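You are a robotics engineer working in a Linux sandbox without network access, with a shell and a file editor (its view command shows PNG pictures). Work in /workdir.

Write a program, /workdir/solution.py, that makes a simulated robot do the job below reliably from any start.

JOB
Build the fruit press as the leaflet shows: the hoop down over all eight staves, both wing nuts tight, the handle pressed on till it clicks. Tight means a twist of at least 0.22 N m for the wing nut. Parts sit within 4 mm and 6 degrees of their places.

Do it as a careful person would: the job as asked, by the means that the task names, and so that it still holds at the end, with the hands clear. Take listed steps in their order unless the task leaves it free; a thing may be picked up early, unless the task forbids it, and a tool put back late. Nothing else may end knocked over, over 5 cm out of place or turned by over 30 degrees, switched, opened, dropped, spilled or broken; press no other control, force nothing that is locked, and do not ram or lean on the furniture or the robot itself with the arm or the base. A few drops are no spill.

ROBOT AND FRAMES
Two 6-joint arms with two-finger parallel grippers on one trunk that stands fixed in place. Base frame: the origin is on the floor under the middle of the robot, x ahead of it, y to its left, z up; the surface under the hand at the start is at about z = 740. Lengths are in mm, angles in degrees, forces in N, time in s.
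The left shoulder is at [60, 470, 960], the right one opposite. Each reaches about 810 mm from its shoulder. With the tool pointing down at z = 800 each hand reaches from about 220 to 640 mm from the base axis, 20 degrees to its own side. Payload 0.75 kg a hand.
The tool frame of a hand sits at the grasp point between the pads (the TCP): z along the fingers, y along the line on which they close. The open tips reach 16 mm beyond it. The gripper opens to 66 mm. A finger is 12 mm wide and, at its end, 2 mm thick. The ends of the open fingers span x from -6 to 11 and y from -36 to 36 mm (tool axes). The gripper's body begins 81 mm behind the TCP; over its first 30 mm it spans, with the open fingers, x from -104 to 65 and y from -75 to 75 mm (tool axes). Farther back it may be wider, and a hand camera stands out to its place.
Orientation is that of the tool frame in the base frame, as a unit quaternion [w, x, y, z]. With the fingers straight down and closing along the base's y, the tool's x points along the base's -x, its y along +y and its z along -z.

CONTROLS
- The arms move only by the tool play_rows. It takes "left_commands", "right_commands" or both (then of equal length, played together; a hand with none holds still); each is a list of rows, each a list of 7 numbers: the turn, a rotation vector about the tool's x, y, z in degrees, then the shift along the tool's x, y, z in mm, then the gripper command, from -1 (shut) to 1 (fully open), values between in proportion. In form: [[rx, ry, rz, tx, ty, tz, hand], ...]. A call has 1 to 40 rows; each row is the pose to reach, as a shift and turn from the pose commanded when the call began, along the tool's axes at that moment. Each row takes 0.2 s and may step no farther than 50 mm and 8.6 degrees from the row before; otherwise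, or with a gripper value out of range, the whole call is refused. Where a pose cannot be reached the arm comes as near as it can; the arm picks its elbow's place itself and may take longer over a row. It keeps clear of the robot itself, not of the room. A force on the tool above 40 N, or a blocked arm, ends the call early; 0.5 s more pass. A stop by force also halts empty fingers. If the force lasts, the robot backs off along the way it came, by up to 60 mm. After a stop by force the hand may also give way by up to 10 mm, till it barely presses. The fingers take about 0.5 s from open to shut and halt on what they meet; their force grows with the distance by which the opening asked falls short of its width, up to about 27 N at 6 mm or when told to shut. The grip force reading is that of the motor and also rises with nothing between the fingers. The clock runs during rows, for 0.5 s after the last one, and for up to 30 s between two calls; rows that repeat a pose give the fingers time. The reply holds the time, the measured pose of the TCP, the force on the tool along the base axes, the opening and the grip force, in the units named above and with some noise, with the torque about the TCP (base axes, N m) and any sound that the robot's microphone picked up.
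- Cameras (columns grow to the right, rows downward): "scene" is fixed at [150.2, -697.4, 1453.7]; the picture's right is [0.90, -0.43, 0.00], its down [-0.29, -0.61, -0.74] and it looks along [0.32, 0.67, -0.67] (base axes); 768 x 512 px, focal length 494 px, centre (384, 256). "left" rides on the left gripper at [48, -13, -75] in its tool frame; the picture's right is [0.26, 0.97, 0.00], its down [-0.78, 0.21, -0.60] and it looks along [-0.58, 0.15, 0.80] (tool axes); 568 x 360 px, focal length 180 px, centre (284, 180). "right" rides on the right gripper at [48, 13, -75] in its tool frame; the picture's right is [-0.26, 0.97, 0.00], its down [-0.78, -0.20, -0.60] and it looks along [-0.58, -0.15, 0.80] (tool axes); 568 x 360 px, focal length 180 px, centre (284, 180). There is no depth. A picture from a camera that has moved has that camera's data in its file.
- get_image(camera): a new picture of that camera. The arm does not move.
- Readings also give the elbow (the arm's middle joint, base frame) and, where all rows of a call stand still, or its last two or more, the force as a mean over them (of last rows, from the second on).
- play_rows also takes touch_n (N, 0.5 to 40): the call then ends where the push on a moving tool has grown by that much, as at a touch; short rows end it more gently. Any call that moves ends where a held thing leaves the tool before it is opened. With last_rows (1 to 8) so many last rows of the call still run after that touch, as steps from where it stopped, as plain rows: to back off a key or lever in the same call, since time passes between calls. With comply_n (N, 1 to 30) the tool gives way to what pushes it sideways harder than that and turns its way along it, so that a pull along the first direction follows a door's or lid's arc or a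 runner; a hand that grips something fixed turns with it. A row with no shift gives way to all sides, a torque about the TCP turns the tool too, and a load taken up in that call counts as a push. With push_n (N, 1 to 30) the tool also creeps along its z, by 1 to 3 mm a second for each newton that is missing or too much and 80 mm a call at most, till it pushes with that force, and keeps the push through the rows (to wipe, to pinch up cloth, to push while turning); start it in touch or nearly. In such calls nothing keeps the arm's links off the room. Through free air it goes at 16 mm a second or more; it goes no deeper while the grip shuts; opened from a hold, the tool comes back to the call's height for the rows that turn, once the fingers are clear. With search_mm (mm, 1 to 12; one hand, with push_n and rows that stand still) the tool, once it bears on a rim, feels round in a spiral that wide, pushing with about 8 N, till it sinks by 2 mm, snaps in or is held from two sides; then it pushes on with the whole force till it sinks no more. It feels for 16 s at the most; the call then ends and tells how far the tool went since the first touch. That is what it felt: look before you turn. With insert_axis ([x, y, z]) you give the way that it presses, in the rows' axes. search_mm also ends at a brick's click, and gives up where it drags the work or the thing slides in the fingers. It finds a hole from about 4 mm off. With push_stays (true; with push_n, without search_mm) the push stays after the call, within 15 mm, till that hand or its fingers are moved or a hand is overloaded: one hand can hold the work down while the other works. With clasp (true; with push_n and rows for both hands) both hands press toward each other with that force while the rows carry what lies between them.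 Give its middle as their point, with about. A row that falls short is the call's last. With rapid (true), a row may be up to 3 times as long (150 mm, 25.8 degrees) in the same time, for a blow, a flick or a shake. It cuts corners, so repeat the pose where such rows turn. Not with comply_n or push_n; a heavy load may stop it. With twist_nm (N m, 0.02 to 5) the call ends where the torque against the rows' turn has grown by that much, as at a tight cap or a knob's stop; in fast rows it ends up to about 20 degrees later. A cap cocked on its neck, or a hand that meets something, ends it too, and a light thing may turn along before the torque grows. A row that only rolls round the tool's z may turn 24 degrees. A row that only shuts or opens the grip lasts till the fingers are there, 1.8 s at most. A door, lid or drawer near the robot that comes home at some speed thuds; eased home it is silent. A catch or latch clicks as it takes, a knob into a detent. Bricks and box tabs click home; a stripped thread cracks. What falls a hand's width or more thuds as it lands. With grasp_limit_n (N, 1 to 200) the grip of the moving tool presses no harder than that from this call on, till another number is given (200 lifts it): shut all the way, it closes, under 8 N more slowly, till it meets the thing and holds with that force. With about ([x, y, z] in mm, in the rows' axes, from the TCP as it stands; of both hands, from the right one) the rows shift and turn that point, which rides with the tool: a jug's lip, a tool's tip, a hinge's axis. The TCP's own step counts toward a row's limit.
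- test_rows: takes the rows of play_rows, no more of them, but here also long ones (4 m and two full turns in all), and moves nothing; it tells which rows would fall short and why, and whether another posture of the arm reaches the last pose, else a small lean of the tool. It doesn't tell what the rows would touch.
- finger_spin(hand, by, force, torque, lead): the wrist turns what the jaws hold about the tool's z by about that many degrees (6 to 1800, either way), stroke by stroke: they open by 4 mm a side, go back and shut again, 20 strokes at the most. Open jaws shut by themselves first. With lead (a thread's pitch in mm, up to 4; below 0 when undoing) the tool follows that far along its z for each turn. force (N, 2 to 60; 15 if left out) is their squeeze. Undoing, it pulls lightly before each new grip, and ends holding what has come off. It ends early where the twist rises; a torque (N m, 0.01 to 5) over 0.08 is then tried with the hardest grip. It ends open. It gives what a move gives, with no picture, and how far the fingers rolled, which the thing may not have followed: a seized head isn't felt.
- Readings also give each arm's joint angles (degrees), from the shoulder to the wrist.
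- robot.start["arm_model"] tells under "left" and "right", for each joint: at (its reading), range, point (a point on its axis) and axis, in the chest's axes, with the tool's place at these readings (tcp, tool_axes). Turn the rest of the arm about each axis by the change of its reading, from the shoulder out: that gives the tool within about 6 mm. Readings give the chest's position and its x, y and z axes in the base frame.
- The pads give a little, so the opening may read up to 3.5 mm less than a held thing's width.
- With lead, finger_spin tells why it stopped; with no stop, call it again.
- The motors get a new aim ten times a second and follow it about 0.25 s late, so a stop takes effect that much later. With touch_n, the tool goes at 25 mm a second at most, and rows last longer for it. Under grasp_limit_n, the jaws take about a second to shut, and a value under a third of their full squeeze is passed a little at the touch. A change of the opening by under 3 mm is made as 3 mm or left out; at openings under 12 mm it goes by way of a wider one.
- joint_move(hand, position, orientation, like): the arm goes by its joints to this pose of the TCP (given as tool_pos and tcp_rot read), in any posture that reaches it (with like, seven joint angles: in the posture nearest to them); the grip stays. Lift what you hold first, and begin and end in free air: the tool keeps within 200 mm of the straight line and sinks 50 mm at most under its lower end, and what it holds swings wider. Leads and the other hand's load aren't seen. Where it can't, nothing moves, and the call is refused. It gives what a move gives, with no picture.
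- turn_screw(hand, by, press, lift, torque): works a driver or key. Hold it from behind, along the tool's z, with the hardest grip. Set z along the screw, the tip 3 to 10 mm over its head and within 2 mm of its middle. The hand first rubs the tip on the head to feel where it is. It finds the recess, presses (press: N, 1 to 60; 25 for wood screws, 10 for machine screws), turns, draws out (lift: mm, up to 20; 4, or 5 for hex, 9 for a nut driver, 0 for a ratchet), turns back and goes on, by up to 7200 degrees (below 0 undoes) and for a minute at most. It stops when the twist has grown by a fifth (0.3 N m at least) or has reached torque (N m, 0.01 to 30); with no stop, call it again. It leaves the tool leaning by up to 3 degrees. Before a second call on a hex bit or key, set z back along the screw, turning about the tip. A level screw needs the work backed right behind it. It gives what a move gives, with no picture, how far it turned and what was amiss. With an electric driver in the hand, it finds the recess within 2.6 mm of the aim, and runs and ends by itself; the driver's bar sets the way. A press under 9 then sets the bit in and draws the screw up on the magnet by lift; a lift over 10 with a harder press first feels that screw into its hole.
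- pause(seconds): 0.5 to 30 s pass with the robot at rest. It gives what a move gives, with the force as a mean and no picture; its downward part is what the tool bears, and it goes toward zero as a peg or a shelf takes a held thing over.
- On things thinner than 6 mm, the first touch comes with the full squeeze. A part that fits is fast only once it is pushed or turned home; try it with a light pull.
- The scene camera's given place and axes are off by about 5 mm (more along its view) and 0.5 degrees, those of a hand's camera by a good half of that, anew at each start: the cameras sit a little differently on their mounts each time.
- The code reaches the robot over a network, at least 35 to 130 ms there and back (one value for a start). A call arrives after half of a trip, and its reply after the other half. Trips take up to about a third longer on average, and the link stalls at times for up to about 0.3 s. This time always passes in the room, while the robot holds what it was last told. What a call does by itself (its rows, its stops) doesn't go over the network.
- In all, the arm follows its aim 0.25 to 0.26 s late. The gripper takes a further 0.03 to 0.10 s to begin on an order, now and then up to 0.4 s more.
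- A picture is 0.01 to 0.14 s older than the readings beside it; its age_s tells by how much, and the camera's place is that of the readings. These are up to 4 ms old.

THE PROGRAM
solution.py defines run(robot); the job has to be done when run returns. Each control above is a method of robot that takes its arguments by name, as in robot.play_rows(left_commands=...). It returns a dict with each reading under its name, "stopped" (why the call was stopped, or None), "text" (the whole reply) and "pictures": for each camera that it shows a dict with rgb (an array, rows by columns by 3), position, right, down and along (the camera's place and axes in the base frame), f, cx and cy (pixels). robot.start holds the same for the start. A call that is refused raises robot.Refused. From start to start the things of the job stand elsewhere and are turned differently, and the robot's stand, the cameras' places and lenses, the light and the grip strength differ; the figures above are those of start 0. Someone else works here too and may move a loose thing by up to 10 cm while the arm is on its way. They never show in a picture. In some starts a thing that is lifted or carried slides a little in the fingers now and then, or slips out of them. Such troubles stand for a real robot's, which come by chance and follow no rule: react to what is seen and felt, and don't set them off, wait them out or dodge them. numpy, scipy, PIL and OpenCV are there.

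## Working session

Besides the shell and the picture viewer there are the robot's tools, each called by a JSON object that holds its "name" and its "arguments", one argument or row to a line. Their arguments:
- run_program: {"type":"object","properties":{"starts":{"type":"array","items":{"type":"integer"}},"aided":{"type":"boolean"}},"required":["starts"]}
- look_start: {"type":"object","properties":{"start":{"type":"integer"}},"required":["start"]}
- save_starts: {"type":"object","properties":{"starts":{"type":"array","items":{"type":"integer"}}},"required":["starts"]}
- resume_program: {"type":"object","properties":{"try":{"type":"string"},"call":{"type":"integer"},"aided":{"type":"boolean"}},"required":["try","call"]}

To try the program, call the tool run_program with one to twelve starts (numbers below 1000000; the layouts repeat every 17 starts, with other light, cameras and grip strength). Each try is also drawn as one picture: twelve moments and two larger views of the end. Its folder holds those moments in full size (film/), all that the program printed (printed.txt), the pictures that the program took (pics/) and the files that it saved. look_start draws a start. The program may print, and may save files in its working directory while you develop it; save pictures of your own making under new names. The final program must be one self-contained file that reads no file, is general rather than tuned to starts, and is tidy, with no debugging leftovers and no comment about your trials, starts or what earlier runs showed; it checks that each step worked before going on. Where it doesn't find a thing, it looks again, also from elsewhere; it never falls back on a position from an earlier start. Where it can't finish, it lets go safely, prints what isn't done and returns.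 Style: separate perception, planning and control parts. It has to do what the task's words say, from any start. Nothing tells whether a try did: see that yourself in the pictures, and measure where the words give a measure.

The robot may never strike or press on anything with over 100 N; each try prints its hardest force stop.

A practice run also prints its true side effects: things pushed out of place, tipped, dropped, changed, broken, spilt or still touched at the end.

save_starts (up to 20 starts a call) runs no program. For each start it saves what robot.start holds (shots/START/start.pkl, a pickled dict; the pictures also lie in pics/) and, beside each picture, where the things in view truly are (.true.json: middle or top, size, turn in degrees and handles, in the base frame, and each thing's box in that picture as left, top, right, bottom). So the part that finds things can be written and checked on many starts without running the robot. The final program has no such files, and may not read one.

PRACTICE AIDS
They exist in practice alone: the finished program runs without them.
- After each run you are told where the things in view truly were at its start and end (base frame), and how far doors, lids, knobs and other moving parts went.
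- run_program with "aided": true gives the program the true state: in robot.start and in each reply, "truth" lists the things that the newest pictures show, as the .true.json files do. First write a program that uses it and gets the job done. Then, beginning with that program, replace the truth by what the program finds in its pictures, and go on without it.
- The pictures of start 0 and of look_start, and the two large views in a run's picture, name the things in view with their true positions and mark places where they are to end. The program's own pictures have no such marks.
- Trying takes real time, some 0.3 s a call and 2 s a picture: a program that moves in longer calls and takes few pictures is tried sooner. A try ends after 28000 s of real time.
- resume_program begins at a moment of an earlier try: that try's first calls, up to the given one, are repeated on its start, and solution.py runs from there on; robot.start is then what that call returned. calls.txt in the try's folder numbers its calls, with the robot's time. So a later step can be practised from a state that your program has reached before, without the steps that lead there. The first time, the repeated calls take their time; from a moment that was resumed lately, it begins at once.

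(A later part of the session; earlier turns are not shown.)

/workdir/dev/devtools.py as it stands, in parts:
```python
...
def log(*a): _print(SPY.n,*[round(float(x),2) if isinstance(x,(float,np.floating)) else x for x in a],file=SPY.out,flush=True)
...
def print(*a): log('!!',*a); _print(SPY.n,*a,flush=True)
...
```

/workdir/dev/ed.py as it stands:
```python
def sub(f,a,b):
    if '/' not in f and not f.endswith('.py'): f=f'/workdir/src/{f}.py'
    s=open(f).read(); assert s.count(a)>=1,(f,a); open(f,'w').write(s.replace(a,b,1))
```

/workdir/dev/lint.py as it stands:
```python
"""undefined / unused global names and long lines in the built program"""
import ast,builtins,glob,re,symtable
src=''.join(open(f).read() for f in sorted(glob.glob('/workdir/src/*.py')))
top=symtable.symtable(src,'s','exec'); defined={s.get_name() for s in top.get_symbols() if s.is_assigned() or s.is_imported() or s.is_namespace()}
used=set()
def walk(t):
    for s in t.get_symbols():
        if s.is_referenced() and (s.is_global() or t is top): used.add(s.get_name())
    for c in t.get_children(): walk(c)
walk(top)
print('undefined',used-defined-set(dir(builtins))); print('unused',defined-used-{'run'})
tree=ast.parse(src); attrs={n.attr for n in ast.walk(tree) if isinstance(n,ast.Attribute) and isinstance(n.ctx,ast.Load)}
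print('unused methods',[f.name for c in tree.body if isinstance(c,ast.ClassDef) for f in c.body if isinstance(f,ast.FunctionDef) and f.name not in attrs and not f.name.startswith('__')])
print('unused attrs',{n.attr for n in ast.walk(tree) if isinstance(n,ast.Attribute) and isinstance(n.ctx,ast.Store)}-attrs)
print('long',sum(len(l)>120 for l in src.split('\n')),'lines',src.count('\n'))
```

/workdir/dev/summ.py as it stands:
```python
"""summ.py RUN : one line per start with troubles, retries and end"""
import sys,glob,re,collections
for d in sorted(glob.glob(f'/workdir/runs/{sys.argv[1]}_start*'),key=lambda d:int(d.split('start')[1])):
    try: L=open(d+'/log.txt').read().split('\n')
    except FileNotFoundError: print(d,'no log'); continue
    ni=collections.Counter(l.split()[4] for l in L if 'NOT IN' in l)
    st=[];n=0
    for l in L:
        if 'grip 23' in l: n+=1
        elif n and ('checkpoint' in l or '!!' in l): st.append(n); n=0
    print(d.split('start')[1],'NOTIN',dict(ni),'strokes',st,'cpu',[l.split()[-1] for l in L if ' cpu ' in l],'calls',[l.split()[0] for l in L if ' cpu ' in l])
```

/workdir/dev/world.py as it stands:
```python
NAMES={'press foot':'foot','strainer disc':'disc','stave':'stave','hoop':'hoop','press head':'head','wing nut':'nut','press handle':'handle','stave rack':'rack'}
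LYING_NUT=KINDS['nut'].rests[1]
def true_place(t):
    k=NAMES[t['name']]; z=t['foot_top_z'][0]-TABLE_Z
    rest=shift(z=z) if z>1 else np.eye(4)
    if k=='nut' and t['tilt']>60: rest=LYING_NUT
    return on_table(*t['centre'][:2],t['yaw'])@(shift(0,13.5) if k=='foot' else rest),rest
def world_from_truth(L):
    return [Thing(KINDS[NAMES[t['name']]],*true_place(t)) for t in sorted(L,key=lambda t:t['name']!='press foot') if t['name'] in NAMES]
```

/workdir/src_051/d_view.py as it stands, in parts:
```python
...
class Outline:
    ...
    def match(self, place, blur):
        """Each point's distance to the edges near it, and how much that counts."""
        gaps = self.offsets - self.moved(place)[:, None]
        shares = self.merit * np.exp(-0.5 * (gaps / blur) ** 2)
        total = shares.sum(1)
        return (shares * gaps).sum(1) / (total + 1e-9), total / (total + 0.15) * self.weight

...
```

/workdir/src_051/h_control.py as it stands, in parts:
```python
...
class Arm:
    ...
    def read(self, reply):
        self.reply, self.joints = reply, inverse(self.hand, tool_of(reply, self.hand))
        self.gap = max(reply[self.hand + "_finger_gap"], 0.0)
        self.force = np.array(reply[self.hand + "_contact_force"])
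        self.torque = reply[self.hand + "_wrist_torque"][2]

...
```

```bash
cd /workdir/dev; python3 summ.py 051; cat > t_tq.py <<'E'
import sys,glob,re,numpy as np
for d in sorted(glob.glob(f'/workdir/runs/{sys.argv[1]}_start*')):
    out=[];fr=[];peak=0;n=0
    for l in open(d+'/log.txt'):
        m=re.match(r'\d+ +roll (\S+) (\S+) T (\S+)',l)
        if 'grip 23' in l: n+=1
        if m and n:
            if abs(float(m[1])-150)<.01: fr.append(float(m[3]))
            peak=max(peak,float(m[3]))
        if n and 'checkpoint' in l: out.append((round(float(np.median(fr)),2),peak)); fr=[];peak=0;n=0
    print(d[-7:],out,'crack' in open(d+'/log.txt').read(),end=' | ')
E
python3 t_tq.py 051
```

```text
80 NOTIN {'nut': 1} strokes [1, 1, 13, 13] cpu ['178.1'] calls ['1094']
81 NOTIN {} strokes [1, 1, 13, 12] cpu ['228.38'] calls ['1143']
82 NOTIN {} strokes [1, 1, 13, 13] cpu ['227.82'] calls ['1155']
83 NOTIN {} strokes [1, 1, 13, 13] cpu ['219.05'] calls ['1273']
84 NOTIN {'disc': 2} strokes [1, 12, 13] cpu ['187.04'] calls ['1108']
85 NOTIN {} strokes [1, 1, 12, 13] cpu ['325.63'] calls ['1203']
86 NOTIN {} strokes [12, 13] cpu ['230.25'] calls ['1044']
87 NOTIN {'disc': 1} strokes [1, 13, 12] cpu ['273.04'] calls ['1046']
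88 NOTIN {} strokes [1, 1, 13, 13] cpu ['174.74'] calls ['1014']
89 NOTIN {} strokes [1, 13, 13] cpu ['233.26'] calls ['1168']
90 NOTIN {'hoop': 2, 'nut': 1} strokes [1, 1, 13, 13] cpu ['246.28'] calls ['1300']
91 NOTIN {} strokes [1, 1, 12, 13] cpu ['272.0'] calls ['1253']
start80 [(nan, 0), (nan, 0), (0.08, 0.44), (0.11, 0.48)] False | start81 [(nan, 0), (nan, 0), (0.09, 0.48), (0.1, 0.46)] False | start82 [(nan, 0), (nan, 0), (0.09, 0.44), (0.1, 0.51)] False | start83 [(nan, 0), (nan, 0), (0.1, 0.47), (0.11, 0.52)] False | start84 [(nan, 0), (0.1, 0.45), (0.11, 0.56)] False | start85 [(nan, 0), (nan, 0), (0.1, 0.47), (0.11, 0.5)] False | start86 [(0.1, 0.49), (0.09, 0.48)] False | start87 [(nan, 0), (0.11, 0.51), (0.1, 0.45)] False | start88 [(nan, 0), (nan, 0), (0.1, 0.45), (0.1, 0.45)] False | start89 [(nan, 0), (0.11, 0.55), (0.11, 0.46)] False | start90 [(nan, 0), (nan, 0), (0.11, 0.47), (0.1, 0.52)] False | start91 [(nan, 0), (nan, 0), (0.08, 0.43), (0.1, 0.47)] False | 
numpy/_core/fromnumeric.py:3860: RuntimeWarning: Mean of empty slice.
  return _methods._mean(a, axis=axis, dtype=dtype,
numpy/_core/_methods.py:144: RuntimeWarning: invalid value encountered in scalar divide
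  ret = ret.dtype.type(ret / rcount)
```

View /workdir/runs/051_start82/film.png

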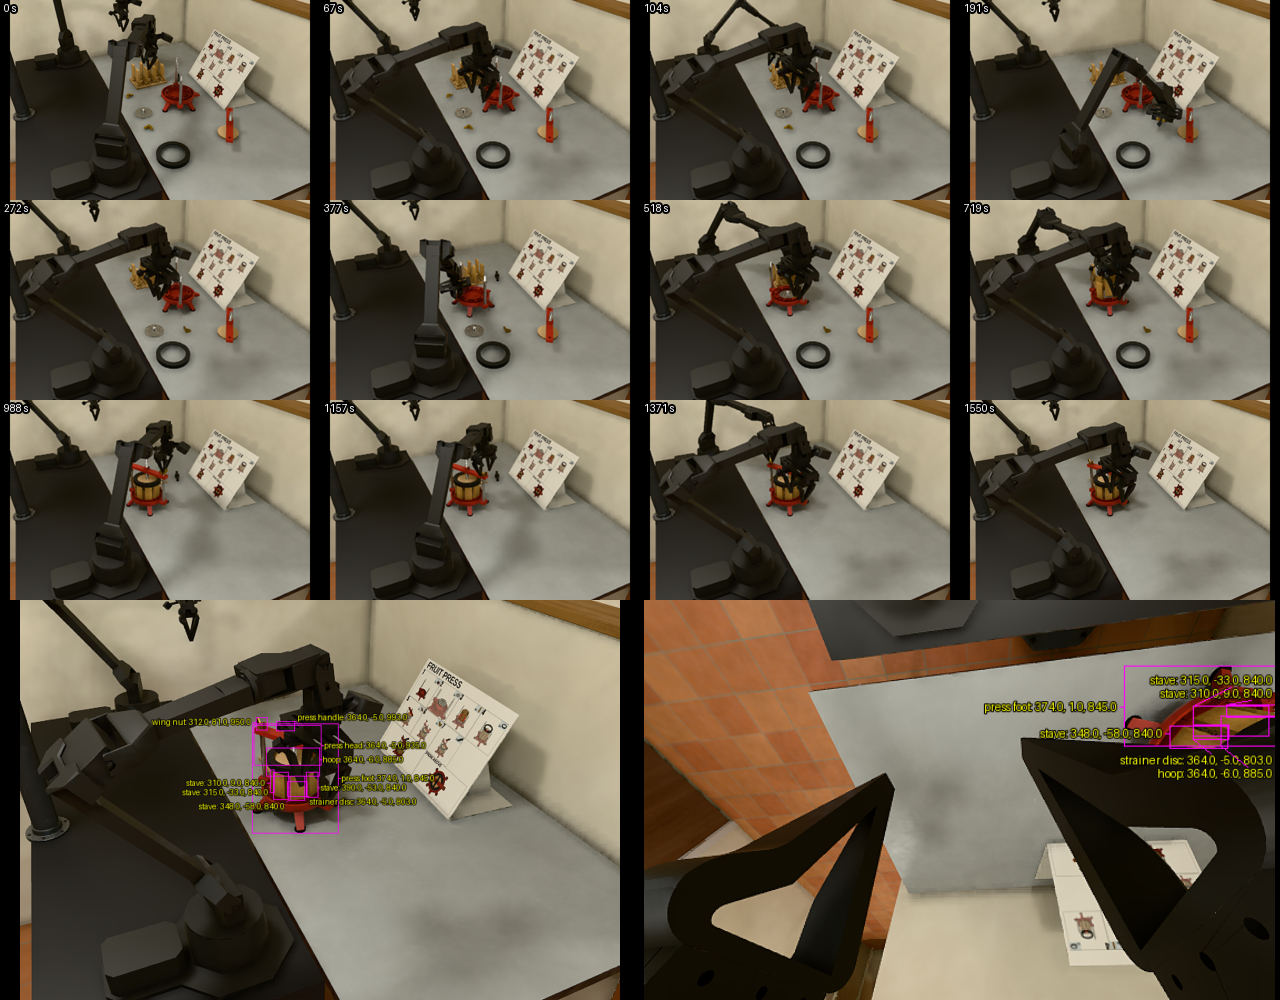

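```bash
cd /workdir && cat src/a_geometry.py; sed -n 1,54p src/b_shapes.py; cat dev/build.sh
```

```text
"""Builds the fruit press: strainer, eight staves, hoop, head, wing nuts, handle.

Lengths are in mm, angles in degrees, poses are 4 x 4 matrices.  The file has
five parts: geometry, perception, planning, control, and the job's steps.
"""
import contextlib
import copy
import dataclasses
import functools
import itertools
import math

import cv2
import numpy as np
from scipy.optimize import least_squares
from scipy.sparse.csgraph import dijkstra
from scipy.spatial.transform import Rotation


# =============================================================================
# Geometry: poses, the arms, and the shapes of the parts
# =============================================================================

HANDS = ("left", "right")
TABLE_Z = 740.0
UP = np.array([0.0, 0.0, 1.0])
inv = np.linalg.inv
norm = np.linalg.norm


def pose(rotation=np.eye(3), position=(0, 0, 0)):
    matrix = np.eye(4)
    matrix[:3, :3], matrix[:3, 3] = rotation, position
    return matrix


def shift(x=0.0, y=0.0, z=0.0):
    return pose(position=(x, y, z))


def turn(vector):
    return pose(Rotation.from_rotvec(np.array(vector, float), degrees=True).as_matrix())


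def rot_about(axis, angle):
    matrix, a, b = np.eye(4), (axis + 1) % 3, (axis + 2) % 3
    matrix[a, a] = matrix[b, b] = math.cos(math.radians(angle))
    matrix[b, a] = math.sin(math.radians(angle))
    matrix[a, b] = -matrix[b, a]
    return matrix


rot_x, rot_y, rot_z = (functools.partial(rot_about, axis) for axis in range(3))


def turns(count):
    return [rot_z(360 * k / count) for k in range(count)]


def turn_of(matrix):
    return Rotation.from_matrix(matrix[:3, :3]).as_rotvec(degrees=True)


def apply(matrix, points):
    return np.asarray(points, float) @ matrix[:3, :3].T + matrix[:3, 3]


def unit(vector):
    return vector / np.maximum(norm(vector, axis=-1, keepdims=True), 1e-9)


def heading(vector):
    return math.degrees(math.atan2(vector[1], vector[0]))


def wrap(angle, period=360.0):
    return (angle + period / 2) % period - period / 2


def angle_between(a, b):
    return np.degrees(np.arccos(np.clip(unit(a) @ unit(b), -1, 1)))


def swing(source, target):
    """The least turn that takes one direction to another."""
    return turn(unit(np.cross(source, target)) * angle_between(source, target))


def on_table(x, y, yaw=0.0):
    return shift(x, y, TABLE_Z) @ rot_z(yaw)


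def twist(matrix):
    """A small pose change as six numbers: shift, then turn."""
    return np.r_[matrix[:3, 3], turn_of(matrix)]


def untwist(vector):
    return pose(turn(vector[3:])[:3, :3], vector[:3])


def between(first, second, share):
    return first @ untwist(share * twist(inv(first) @ second))


SHOULDER = {"left": np.array([60.0, 470.0, 960.0]), "right": np.array([60.0, -470.0, 960.0])}
SENSE = {"left": -1, "right": 1}
UPPER_ARM, FOREARM, WRIST, CRANK = 305.85, 300.0, 199.8, 11.227
JOINT_RANGE = np.array([[-60, 100], [-70, 70], [20, 158], [-120, 120], [13, 123], [-170, 170.0]])
FULL_REACH = 598.0
POINTING_DOWN = pose(np.diag([-1.0, 1.0, -1.0]))


def other(hand):
    return HANDS[hand == "left"]


def elbow_of(hand, joints):
    return shift(*SHOULDER[hand]) @ rot_z(SENSE[hand] * joints[0]) @ rot_y(joints[1] + CRANK) @ shift(z=UPPER_ARM)


def forward(hand, joints):
    sense = SENSE[hand]
    wrist = elbow_of(hand, joints) @ rot_y(joints[2] - CRANK) @ shift(z=FOREARM) @ rot_z(sense * joints[3])
    return wrist @ rot_y(joints[4]) @ rot_z(sense * joints[5]) @ shift(z=WRIST)


def jacobian(hand, joints, point):
    """The shift of a point of the tool (m) and the turn (rad) for each radian of each joint, in the base frame."""
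    tool = forward(hand, joints)
    moved = [forward(hand, joints + step) for step in 0.01 * np.eye(6)]
    return np.array([[*(apply(new, point) - apply(tool, point)) / 1000, *np.radians(turn_of(new @ inv(tool)))]
                     for new in moved]).T / np.radians(0.01)


def stretch(hand, tool):
    """The distance from the shoulder to the wrist."""
    return norm(tool[:3, 3] - WRIST * tool[:3, 2] - SHOULDER[hand])


def inverse(hand, tool):
    """The joint angles for a tool pose with the elbow up; beyond reach, those of the straight arm."""
    sense = SENSE[hand]
    wrist = tool[:3, 3] - WRIST * tool[:3, 2] - SHOULDER[hand]
    bend = np.arccos(np.clip((wrist @ wrist - UPPER_ARM ** 2 - FOREARM ** 2) / (2 * UPPER_ARM * FOREARM), -1, 1))
    lean = np.degrees(np.arctan2(norm(wrist[:2]), wrist[2])
                      - np.arctan2(FOREARM * np.sin(bend), UPPER_ARM + FOREARM * np.cos(bend)))
    local = (rot_z(heading(wrist)) @ rot_y(lean + np.degrees(bend))).T @ tool
    return np.array([sense * heading(wrist), lean - CRANK, np.degrees(bend) + CRANK, sense * heading(local[:2, 2]),
                     np.degrees(np.arccos(np.clip(local[2, 2], -1, 1))), sense * heading(local[2, :2] * (-1, 1))])


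def allowed(joints):
    return bool((joints > JOINT_RANGE[:, 0]).all() and (joints < JOINT_RANGE[:, 1]).all())


def reachable(hand, tool):
    return stretch(hand, tool) <= FULL_REACH and allowed(inverse(hand, tool))


def outward(hand, point, lean=0.0, roll=0.0):
    """The tool at a point, pointing down but leaning away from its shoulder, then rolled."""
    away = heading(np.asarray(point, float) - SHOULDER[hand])
    return shift(*point) @ rot_z(away) @ rot_y(-lean) @ POINTING_DOWN @ rot_z(roll)


def loft(*rings):
    """A closed body through polygons that run counter-clockwise, seen from the last."""
    count = len(rings[0])
    faces = [list(range(count))[::-1], [count * (len(rings) - 1) + i for i in range(count)]]
    for level in range(len(rings) - 1):
        faces += band(level * count, (level + 1) * count, count)
    return np.vstack(rings).astype(float), faces


def band(first, second, count):
    return [[first + i, first + (i + 1) % count, second + (i + 1) % count, second + i] for i in range(count)]


def circle(radius, z, count, phase=0.0):
    angles = np.radians(phase + 360.0 * np.arange(count) / count)
    return np.c_[radius * np.cos(angles), radius * np.sin(angles), np.full(count, z)]


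def lathe(profile, count=24, phase=0.0):
    """A turned body; the profile lists (radius, z) from its underside round to its top."""
    return loft(*[circle(radius, z, count, phase) for radius, z in profile])


def ring(profile, count=48):
    vertices = np.vstack([circle(radius, z, count) for radius, z in profile])
    levels = len(profile)
    return vertices, [f for k in range(levels) for f in band(k * count, (k + 1) % levels * count, count)]


def prism(outline, low, high):
    return loft([(x, y, low) for x, y in outline], [(x, y, high) for x, y in outline])


def box(x0, x1, y0, y1, z0, z1):
    return prism([(x0, y0), (x1, y0), (x1, y1), (x0, y1)], z0, z1)


def placed(matrix, body):
    return apply(matrix, body[0]), body[1]


class Shape:
    """A part's surface as coloured bodies, with points strung along its edges."""

    def __init__(self, bodies, spacing=2.5):
        self.bodies, self.vertices = bodies, np.vstack([body[0] for _, body in bodies])
        self.colours = sorted({colour for colour, _ in bodies})
        self.hulls, triangles, sides, start = [], [], {}, 0
        for colour, (vertices, faces) in bodies:
            self.hulls.append(slice(start, start + len(vertices)))
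            for face in faces:
                corners = vertices[face]
#!/bin/bash
# build.sh [extra files...] -> solution.py
cd /workdir; cat src/*.py "$@" > solution.py; python3 -c "import ast;ast.parse(open('solution.py').read())" && wc -l solution.py
```

```bash
cd /workdir; cat dev/build.sh; ls src; grep -n "except" src/*.py; sed -n '/^class Job/,$p' src/j_job.py | tail -n 90
```

```text
#!/bin/bash
# build.sh [extra files...] -> solution.py
cd /workdir; cat src/*.py "$@" > solution.py; python3 -c "import ast;ast.parse(open('solution.py').read())" && wc -l solution.py
a_geometry.py
b_shapes.py
c_parts.py
d_view.py
e_track.py
e_where.py
f_plan.py
h_control.py
i_hands.py
j_job.py
src/h_control.py:106:        except self.robot.Refused as refusal:
src/i_hands.py:266:            except Trouble as trouble:
src/i_hands.py:301:            except Trouble as trouble:
src/i_hands.py:330:            except Stopped:
src/j_job.py:27:        except Unfinished as reason:
src/j_job.py:34:            except Trouble as trouble:
src/j_job.py:41:            except Trouble as trouble:
src/j_job.py:78:        except OutOfReach:
            hands.bring(thing, places)
        except OutOfReach:
            return False
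        return True

    def lay_out_nuts(self):
        """Stands one nut up on either side, while things can still be handed across the middle of the table."""
        path = [(*spot, yaw) for y in (-60, 40) for yaw in (60, 90, 120)
                for spot in np.linspace(planar(self.one("foot").place)[:2], (STATION[0], y), 5)]
        for hand, nut in zip(HANDS, sorted(self.hands.all("nut"), key=lambda nut: -nut.centre[1])):
            self.put_aside(nut, [hand], path)

    def draw_foot(self):
        """Draws the foot to where both its posts can be reached from above."""
        hands, foot, rack = self.hands, self.one("foot"), self.one("rack")
        fixed = [rack, *hands.all("stave")]
        for _ in range(10):
            plan = plan_draw(foot, fixed, hands.others(foot, *fixed), nearest_hand(rack.centre), hands.front,
                             self.vain_pulls)
            if not plan:
                return
            stance, path, in_the_way = plan
            for thing in in_the_way:
                sides = [nearest_hand(thing.centre)] if thing.name == "nut" else HANDS
                if not self.put_aside(thing, sides, [*path, STATION]):
                    fixed.append(thing)
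            if not in_the_way:
                self.vain_pulls.append(stance)
                hands.draw(foot, stance, path)
                if norm(planar(foot.place) - path[0]) > 9:
                    self.vain_pulls.clear()

    def fit_disc(self):
        disc = self.one("disc")
        self.hands.bring(disc, berths(disc.kind, self.one("foot"), shift(z=FLOOR_Z), WALL_TOP - FLOOR_Z))

    def fit_staves(self):
        """Fills every other pocket first, the far ones before the near ones."""
        hands, foot = self.hands, self.one("foot")
        shoulder = SHOULDER[nearest_hand(self.one("rack").centre)]
        ring = pockets(foot)
        for k in sorted(range(8), key=lambda k: (k % 2, -norm(ring[k][0].place[:3, 3] - shoulder))):
            def effort(stave):
                holds = all_holds(stave.kind)
                cost = plan_transfer(stave, ring[k], list, hands.others(stave), holds, holds, np.inf)[0]
                return min(cost, 100) - norm(stave.centre - shoulder) / 40

            if not any(ring[k][0].holds(stave) for stave in hands.all("stave")):
                loose = [stave for stave in hands.all("stave") if stave.seat is not foot]
                hands.bring(min(loose, key=effort), ring[k])

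    def fit_hoop(self):
        foot = self.one("foot")
        self.hands.bring(self.one("hoop"), [Berth(foot, rot_z(22.5) @ same @ shift(z=HOOP_Z), 15) for same in turns(8)])

    def fit_head(self):
        """Holds the head so that the hand's camera sees both posts."""
        head = self.one("head")
        posts = berths(head.kind, self.one("foot"), shift(z=SHOULDER_Z - BAR_LOW), POST_TOP - SHOULDER_Z)
        holds = all_holds(head.kind, lambda grasp: grasp.name == "along" and 0 <= grasp.lean <= 30)
        self.hands.bring(head, posts, holds)

    def fit_nuts(self):
        hands, head = self.hands, self.one("head")
        upright = [grasp for grasp in KINDS["nut"].grasps if grasp.name == "tips" and abs(grasp.lean) <= 15]
        for x in (POST_X, -POST_X):
            post = [Berth(head, shift(x, 0, STUD_TOP - 5) @ same, 5, mark=STUD) for same in turns(18)]
            hand = nearest_hand(post[0].place[:3, 3])
            nut = min(hands.all("nut"), key=lambda nut: (not post[0].holds(nut), nut.seat is head,
                                                         norm(nut.centre - SHOULDER[hand])))
            if nut.spins or not post[0].holds(nut):
                hands.bring(nut, post, {(hand, grasp): abs(grasp.lean) / 2 for grasp in upright})
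            if not nut.fast:
                hands.travel(hands.arms[hand], outward(hand, nut.place[:3, 3] + 45 * UP, roll=-75))
                hands.screw(hands.arms[hand], nut)

    def fit_handle(self):
        """Prefers to hold the handle with the camera over it; from underneath it is seen end on."""
        hands, handle, head = self.hands, self.one("handle"), self.one("head")
        if handle.seat is not head:
            for arm in hands.arms.values():
                arm.heard = ""
            holds = {hold: cost + max(hold[1].lean - 10, 0) for hold, cost in all_holds(handle.kind).items()}
            hands.bring(handle, berths(handle.kind, head, shift(z=PEG_TOP - 14), 14), holds)
        if not hands.clicked:
            hands.press(handle)


def run(robot):
    Job(robot).run()
```

```bash
cd /workdir; sed -n 1,82p src/j_job.py; sed -n 1,140p src/h_control.py; cat dev/devtools.py | head -120
```

```text
# =============================================================================
# The job's steps
# =============================================================================


class Job:
    """The steps of the leaflet, after those that bring the work within reach."""

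    def __init__(self, robot):
        self.hands, self.vain_pulls = Hands(robot), []
        self.steps = [(self.find_parts, "finding the parts"), (self.lay_out_nuts, "laying out the nuts"),
                      (self.draw_foot, "drawing the foot near"), (self.fit_disc, "the strainer disc"),
                      (self.fit_staves, "the staves"), (self.fit_hoop, "the hoop"), (self.fit_head, "the head"),
                      (self.fit_nuts, "the wing nuts"), (self.fit_handle, "the handle")]

    def one(self, name):
        return self.hands.all(name)[0]

    def run(self):
        try:
            while self.steps:
                self.persist(self.steps[0][0])
                self.steps.pop(0)
            print("The press is built.")
        except Unfinished as reason:
            print(f"Stopped, because {reason}. Not done: {', '.join(name for _, name in self.steps)}.")
        for arm in self.hands.arms.values():
            try:
                if arm.load:
                    self.hands.let_go(arm)
                self.hands.park(arm)
            except Trouble as trouble:
                print(f"The {arm.hand} hand stays where it is: {trouble}.")

    def persist(self, step):
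        for _ in range(4):
            try:
                return step()
            except Trouble as trouble:
                print(f"Trying again: {trouble}.")
                self.hands.recover()
        raise Unfinished("a step failed four times")

    def find_parts(self):
        hands, middle = self.hands, np.array([480.0, 0.0, TABLE_Z + 130])
        for arm in hands.arms.values():
            arm.find_mount()
            arm.jump(inverse(arm.hand, parked(arm.hand)))
        hands.things, views = [], hands.survey()
        for doubts in ({"shifts": 5.0, "turns": 3.0}, {}):
            foot = find(KINDS["foot"], views, [], **doubts)
            errors = foot and calibrate(views, foot)
        if not errors:
            raise Trouble("the foot is not seen well enough")
        for hand in HANDS:
            hands.arms[hand].errors = errors[hand]
        hands.things, hands.front = [foot], table_front(views)
        for name in ("rack", "head", "hoop", "handle", "nut", "nut", "disc"):
            kind = KINDS[name].laden([(STAVE, slot) for slot in RACK_SLOTS if name == "rack"])
            thing = find(kind, views, hands.things) or hands.search(kind, hands.things, middle, views)
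            thing.kind = KINDS[name]
            hands.things.append(thing)
            for slot in slots(thing) if name == "rack" else ():
                hands.things.append(Thing(KINDS["stave"], slot[0].place))
                hands.things[-1].put(slot[0].place, thing, slot[0].entry)
        for thing in hands.things:
            thing.doubt = 2.0 if thing.seat else 6.0

    def put_aside(self, thing, sides, path):
        """Stands a thing off the foot's path, where one of these hands can take it; tells whether that worked."""
        hands = self.hands
        places = [berth for hand in sides for group in handy_places(
            thing, hand, hands.others(thing), hands.front, UPRIGHT, swept(path)) for berth in group]
        try:
            hands.bring(thing, places)
        except OutOfReach:
            return False
        return True

    def lay_out_nuts(self):


# =============================================================================
# Control: the arms, the grippers and the cameras
# =============================================================================

STIFFNESS = np.array([1.35, 3.5, 2.8, 0.6, 0.8, 0.3])   # of the joints, in N m for each degree
AIM_RANGE = np.array([[-70, 110], [-75, 69.7], [CRANK + 6, 170], [-130, 130], [5, 125.5], [-174, 174]])
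MOST_TRIM = np.array([1.2, 2.2, 2.2, 2.5, 2.0, 2.0])
MOST_LAG = 74.0
TIGHT = 0.35                                            # N m beyond the friction of the wrist


class Trouble(Exception):
    """A step did not go as it should."""


class Stopped(Trouble):
    """A move ended early."""


class Misplaced(Trouble):
    """A thing does not lie as the plan took it to."""


class Unfinished(Exception):
    """The job cannot be carried on."""


class OutOfReach(Unfinished):
    """No hand can bring a thing where it should go."""


def tool_of(reply, hand):
    w, x, y, z = reply[hand + "_tcp_rot"]
    return pose(Rotation.from_quat([x, y, z, w]).as_matrix(), reply[hand + "_tool_pos"])


def true_tool(hand, joints, errors):
    """Where the tool is at these readings, given the errors of the joints, the stand and the tool."""
    return shift(*errors[6:9]) @ forward(hand, joints + errors[:6]) @ shift(*errors[9:])


def lag_of(joints, way):
    """How far the aims lead the joints by weight and friction when these move up (1) or down (-1)."""
    load = 0.0025 * (1.2 * UPPER_ARM * math.sin(math.radians(joints[1] + CRANK))
                     + 0.7 * FOREARM * math.sin(math.radians(joints[1] + joints[2])))
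    friction = np.array([0.12, 0.85 * max(load - 0.3, 0.1), 0.25, 0, 0, 0.1])
    return np.array([0, -0.3 - load, -0.35, 0, -0.15, 0]) + way * friction


class Arm:
    """One arm.  Poses are true ones, as far as the errors of its readings are known."""

    def __init__(self, robot, hand):
        self.robot, self.hand = robot, hand
        self.errors, self.trim, self.way = np.zeros(12), np.zeros(6), np.zeros(6)
        self.read(robot.start)
        self.aim = self.wanted = self.joints
        self.opening, self.load, self.adrift, self.heard = 66.0, None, False, ""
        self.grasp = self.held = self.mount = self.given_mount = None

    @property
    def tool(self):
        return true_tool(self.hand, self.joints, self.errors)

    @property
    def solid(self):
        """The gripper with what it holds."""
        if not self.load:
            return Solid(gripper_blocks(self.hand, self.opening))
        carried = [(placed(self.held, block), 0.0) for block in self.load.shape.boxes]
        return Solid(gripper_blocks(self.hand, self.gap) + carried)

    @property
    def rolled(self):
        """The aim of the last joint, counted about the tool's z."""
        return SENSE[self.hand] * self.aim[5]

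    @property
    def touching(self):
        return self.force[2] > 7.5

    @property
    def gave_way(self):
        """Whether the arm is far from its aim and yet does not strain toward it: the robot has dropped the aim."""
        lag = norm((forward(self.hand, self.aim - lag_of(self.aim, 0)) - forward(self.hand, self.joints))[:3, 3])
        return lag > 35 and norm(self.force) < 0.2 * (lag - 15)

    def joints_for(self, tool):
        return inverse(self.hand, shift(*-self.errors[6:9]) @ tool @ shift(*-self.errors[9:])) - self.errors[:6]

    def lead_for(self, force):
        """How far the aims have to lead the joints for the fingertips to push with this force."""
        return jacobian(self.hand, self.joints, FINGERTIP)[:3].T @ force / STIFFNESS

    def read(self, reply):
        self.reply, self.joints = reply, inverse(self.hand, tool_of(reply, self.hand))
        self.gap = max(reply[self.hand + "_finger_gap"], 0.0)
        self.force = np.array(reply[self.hand + "_contact_force"])
        self.torque = reply[self.hand + "_wrist_torque"][2]

    def call(self, name, **arguments):
        try:
            self.read(getattr(self.robot, name)(**arguments))
        except self.robot.Refused as refusal:
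            raise Trouble(f"{name} was refused: {refusal}") from refusal
        self.heard += str(self.reply.get("heard", ""))
        return self.reply

    def jump(self, joints):
        """Goes to a posture by the robot's own joint move, after which its aim is known exactly."""
        tool = forward(self.hand, joints)
        x, y, z, w = Rotation.from_matrix(tool[:3, :3]).as_quat().tolist()
        self.call("joint_move", hand=self.hand, position=tool[:3, 3].tolist(), orientation=[w, x, y, z],
                  like=list(self.reply[self.hand + "_joint angles"]))
        self.aim, self.wanted, self.trim, self.adrift = joints, self.joints, np.zeros(6), False

    def play(self, aims, **options):
        """Runs through the aims, one a row."""
        while aims:
            start, rows = inv(forward(self.hand, self.aim)), []
            for aim in aims[:40]:
                change = twist(start @ forward(self.hand, aim))
                if rows and norm(change[3:]) > 172:
                    break
                rows.append([*change[3:].tolist(), *change[:3].tolist(), self.opening / 33.0 - 1])
            reply = self.call("play_rows", **{self.hand + "_commands": rows}, **options)
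            self.aim, aims = aims[len(rows) - 1], aims[len(rows):]
            if reply["stopped"] or "out of reach" in reply["text"] or self.gave_way:
                self.aim, self.wanted, self.trim, self.adrift = self.joints, self.joints, np.zeros(6), True
                raise Stopped(reply["stopped"] or "the arm fell short of a pose")

    def follow(self, postures, stride=36.0, **options):
        """Runs through the postures on straight lines of the joints."""
        aims, last = [], self.aim
        for posture in np.clip(postures, *AIM_RANGE.T):
            for count in itertools.count(1):
                leg = [last + (posture - last) * k / count for k in range(count + 1)]
                tools = [forward(self.hand, joints) for joints in leg]


import pickle, time, os, glob, re
np.set_printoptions(precision=1, suppress=True, linewidth=200)
exec(open('/workdir/dev/world.py').read())
class Spy:
    """Wraps the robot: logs every call, keeps the newest truth."""
    def __init__(s, robot):
        global SPY; SPY=s
        s.r=robot; s.start=robot.start; s.Refused=robot.Refused; s.truth=robot.start.get('truth'); s.n=0; s.out=open('log.txt','w')
    def __getattr__(s, name):
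        def f(**k):
            r=getattr(s.r,name)(**k); s.n+=1
            if 'truth' in r: s.truth=r['truth']
            extra=[l for l in r['text'].split('\n') if not re.match(r'(left|right)_|chest|t:|taken|(left|right) joints allow|stops so far|every row is in reach$',l)]
            keys=[k for k in r if not re.match(r'(left|right)[_ ]|chest|t$|text|stopped|pictures|truth|taken|stops so far',k)]
            if extra or keys: log('   #',name,extra,{k:r[k] for k in keys})
            return r
        return f
def log(*a): _print(SPY.n,*[round(float(x),2) if isinstance(x,(float,np.floating)) else x for x in a],file=SPY.out,flush=True)
_print=print
def print(*a): log('!!',*a); _print(SPY.n,*a,flush=True)
def keep(view,name,**k):
    ok,png=cv2.imencode('.png',view.rgb.astype(np.uint8))
    pickle.dump(dict(png=png,camera=view.camera,tool=view.tool,gap=view.gap,f=view.f,middle=view.middle,hand=view.hand,joints=view.joints,truth=SPY.truth,**k),open(name+'.view','wb'))
def shape_name(s): return [k for k in KINDS if s in(KINDS[k].shape,KINDS[k].fitted)][0]
def tr(name,near):
    L=sorted([t for t in SPY.truth or [] if NAMES.get(t['name'])==name],key=lambda t:norm(t['centre']-near))[:1]
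    return [(t['centre'],t['yaw'],t['tilt']) for t in L]
QUIET=[0]
def wrapf(owner,name,before=None,after=None,quiet=False):
    f=owner[name] if isinstance(owner,dict) else getattr(owner,name)
    def g(*a,**k):
        if before: before(*a,**k)
        QUIET[0]+=quiet
        try: r=f(*a,**k)
        finally: QUIET[0]-=quiet
        if after: after(r,*a,**k)
        return r
    if isinstance(owner,dict): owner[name]=g
    else: setattr(owner,name,g)
G=globals(); BEST={}
wrapf(G,'track_mark',after=lambda r,*a:log('mark',r))
def a_track(f,view,thing,others,*a,**k):
    if QUIET[0]: return
    log('track',thing.name,f.support,int(f.seen),'moved',apply(f.place,thing.shape.centre)-thing.centre,turn_of(f.place@inv(thing.place)))
    if f.support>BEST.get((SPY.n,thing.name),-1): BEST[SPY.n,thing.name]=f.support
    else: return
    keep(view,f'{SPY.n:04d}_{thing.name}',kind=thing.name,prior=thing.place,rest=thing.rest,doubt=thing.doubt,place=f.place,others=[(shape_name(s),p) for s,p in others],hidden=np.packbits(view.hidden))
def a_held(f,view,thing,held,give,others,slacks):
    log('held',thing.name,f.support,int(f.seen),'slack',slacks[0],'lips moved',(apply(inv(view.tool)@f.place,thing.kind.lips)-apply(held,thing.kind.lips))[0],turn_of(inv(view.tool)@f.place@inv(held)),'at',apply(f.place,thing.shape.centre),tr(thing.name,thing.centre))
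    keep(view,f'{SPY.n:04d}_held_{thing.name}',kind=thing.name,prior=view.tool@held,place=f.place,others=[(shape_name(s),p) for s,p in others])
def a_spun(f,view,nut,*a):
    log('spun',f.support,f.place[:3,3],heading(f.place[:2,0]),tr('nut',nut.centre)); keep(view,f'{SPY.n:04d}_spun',kind='nut',prior=nut.place,place=f.place,others=[])
def a_find(t,kind,views,things,**k):
    log('find',kind.name,len(views),t and (t.centre,round(heading(t.place[:2,0])),round(angle_between(t.place[:3,2],UP)),tr(kind.name,t.centre)))
    for v in views:
        if not hasattr(v,'kept'): v.kept=1; keep(v,f'{v.n:04d}_look')
def a_look(v,*a): v.n=SPY.n
wrapf(G,'track',after=a_track); wrapf(G,'track_held',after=a_held); wrapf(G,'track_spun',after=a_spun); wrapf(G,'find',after=a_find,quiet=True)
wrapf(G,'calibrate',after=lambda e,*a:log('errors',e),quiet=True); wrapf(Arm,'look',after=a_look)
def a_step(r,arm,target,*a,**k):
    p=apply(arm.held,arm.load.kind.lips) if arm.load else [FINGERTIP]
    log('  step to',apply(target,p).mean(0),'miss',arm.miss(target,p),'F',arm.force,'gap',arm.gap)
wrapf(Arm,'step',after=a_step)
wrapf(Arm,'grip',after=lambda r,arm,o,**k:log('  grip',o,r))
wrapf(Arm,'roll',after=lambda r,arm,*a,**k:log('  roll',arm.rolled,SENSE[arm.hand]*arm.joints[5],'T',arm.torque,'F',arm.force,'z',apply(arm.tool,(0,0,16))))
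wrapf(Arm,'haul',after=lambda r,arm,t,f:log('  haul',f,arm.force,apply(arm.tool,FINGERTIP)))
wrapf(Hands,'grasp',before=lambda H,t,s:log('== GRASP',t.name,s.hand,s.grasp.name,s.grasp.lean,s.grasp.width,'cost',s.cost,'open',s.opening,t.centre))
wrapf(Hands,'leave',before=lambda H,s:log('== LEAVE',s.berth.base and s.berth.base.name,'cost',s.cost,'open',s.opening,s.place[:3,3]))
def a_check(r,H,arm,t): log('== LEFT',t.name,t.centre,round(heading(t.place[:2,0])),tr(t.name,t.centre),'foot',tr('foot',t.centre))
wrapf(Hands,'check',after=a_check)
def save(J):
    H=J.hands; T=H.things
    things=[{**{k:v for k,v in t.__dict__.items() if k not in('kind','shape','seat','berths')},'seat':T.index(t.seat) if t.seat else None} for t in T]
    arms={h:{k:v for k,v in a.__dict__.items() if k not in('robot','load','grasp','reply')} for h,a in H.arms.items()}
    pickle.dump(dict(things=things,arms=arms,front=H.front,steps=len(J.steps),n=SPY.n),open(f'ckpt_{SPY.n}.pkl','wb')); log('checkpoint')
wrapf(G,'plan_transfer',before=lambda *a:(save(JOB) if SPY.n!=getattr(JOB,'saved',0) and not any(x.load for x in JOB.hands.arms.values()) else 0,setattr(JOB,'saved',SPY.n)))
wrapf(Job,'persist',before=lambda J,step:(log('===== STEP',step.__name__),J.hands.things and save(J)))
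wrapf(Hands,'enter',after=lambda r,H,arm,s,n:r or log('== NOT IN',arm.load.name,apply(arm.tool@arm.held,arm.load.kind.lips)-apply(s.berth.place,arm.load.kind.lips)))
wrapf(Hands,'press',before=lambda *a:save(JOB),after=lambda r,H,t:log('pressed',t.place[:3,3],t.seat.place[:3,3],tr('handle',t.centre),tr('head',t.centre)))
wrapf(Hands,'screw',before=lambda *a:save(JOB)); wrapf(Hands,'draw',before=lambda *a:save(JOB))
def run(robot):
    global JOB
    robot=Spy(robot)
    if robot.start.get('t',9)<1: JOB=Job(robot)
    else:
        words=open('/workdir/dev/resume.txt').read().split(); d=pickle.load(open('/workdir/runs/'+words[0],'rb')); SPY.n=d['n']
        Arm.__init__=lambda s,r,h:s.__dict__.update(d['arms'][h],robot=r,load=None,grasp=None)
        JOB=Job(robot); H=JOB.hands; H.front=d['front']; JOB.steps=JOB.steps[-d['steps']:][:int((words+[99])[1])]
        H.things=[Thing(KINDS[t['name']],t['place']) for t in d['things']]
        for t,p in zip(H.things,d['things']): t.__dict__.update(p); t.seat=None if p['seat'] is None else H.things[p['seat']]
    t0=time.process_time()
    try: JOB.run()
    finally: log('cpu',time.process_time()-t0)
```

```bash
cd /workdir/dev; cat > e_tmp.py <<'EOF'
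from ed import sub
sub('j_job',"        except Unfinished as reason:\n","        except Exception as reason:\n")
EOF
python3 e_tmp.py; cd /workdir; dev/build.sh; cd dev; python3 lint.py; cd ..; cp -r src src_052; grep -n "open(\|pickle\|truth\|import" solution.py | head -20; grep -n "def let_go" -A32 solution.py
```

```text
2395 solution.py
undefined set()
unused set()
unused methods []
unused attrs set()
long 0 lines 2395
6:import contextlib
7:import copy
8:import dataclasses
9:import functools
10:import itertools
11:import math
13:import cv2
14:import numpy as np
15:from scipy.optimize import least_squares
16:from scipy.sparse.csgraph import dijkstra
17:from scipy.spatial.transform import Rotation
2103:    def let_go(self, arm):
2104-        """The last resort: lowers what a hand holds onto whatever lies below, and opens."""
2105-        lowest = apply(arm.tool @ arm.held, arm.load.shape.vertices)[:, 2].min()
2106-        arm.ease()
2107-        arm.probe(arm.tool, shift(z=TABLE_Z - lowest - 5) @ arm.tool)
2108-        arm.release(min(arm.gap + 20, 66))
2109-
2110-    def draw(self, foot, stance, path):
2111-        """Draws the foot by its rim toward the end of a path, as far as it and the hand have room."""
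2112-        arm, around = self.arms[stance.hand], cloud_of(self.others(foot))
2113-        distances = distance_map(around)
2114-        self.grasp(foot, stance)
2115-        arm.load = None
2116-        end = apply(on_table(*path[-1]) @ stance.grasp.tool, FINGERTIP)
2117-        end[2] = apply(arm.tool, FINGERTIP)[2]
2118-        course, pull, stalls = unit(end - apply(arm.tool, FINGERTIP)), 10.0, 0
2119-        least_room = min(foot_room(planar(foot.place), distances) - 4, 10)
2120-        while stalls < 6 and foot_room(planar(foot.place), distances) > least_room:
2121-            here, tool = apply(arm.tool, FINGERTIP), foot.levelled() @ stance.grasp.tool
2122-            way, length = unit((end - here) * (1, 1, 0)), min((end - here) @ course, 15)
2123-            tool = shift(*np.r_[(here + way * length)[:2], end[2]] - apply(tool, FINGERTIP)) @ tool
2124-            if length < 4 or here[2] > end[2] + 5 or not has_room(stance, tool @ inv(stance.grasp.tool), around, 2):
2125-                break
2126-            try:
2127-                arm.haul(tool, pull * way - np.clip(1.5 * (here[2] - end[2]), 0, 5) * UP)
2128-            except Stopped:
2129-                foot.doubt = 10.0
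2130-                break
2131-            advance = (apply(arm.tool, FINGERTIP) - here) @ way
2132-            pull += min(3.0 if advance < 2 else 0.3 * (0.6 * length - advance), 35 - norm(arm.force))
2133-            stalls += advance < 2
2134-            self.relocate(foot, arm.tool @ arm.held, 3.0)
2135-            self.observe(arm.look(), foot, arm, turns=2.0)
```

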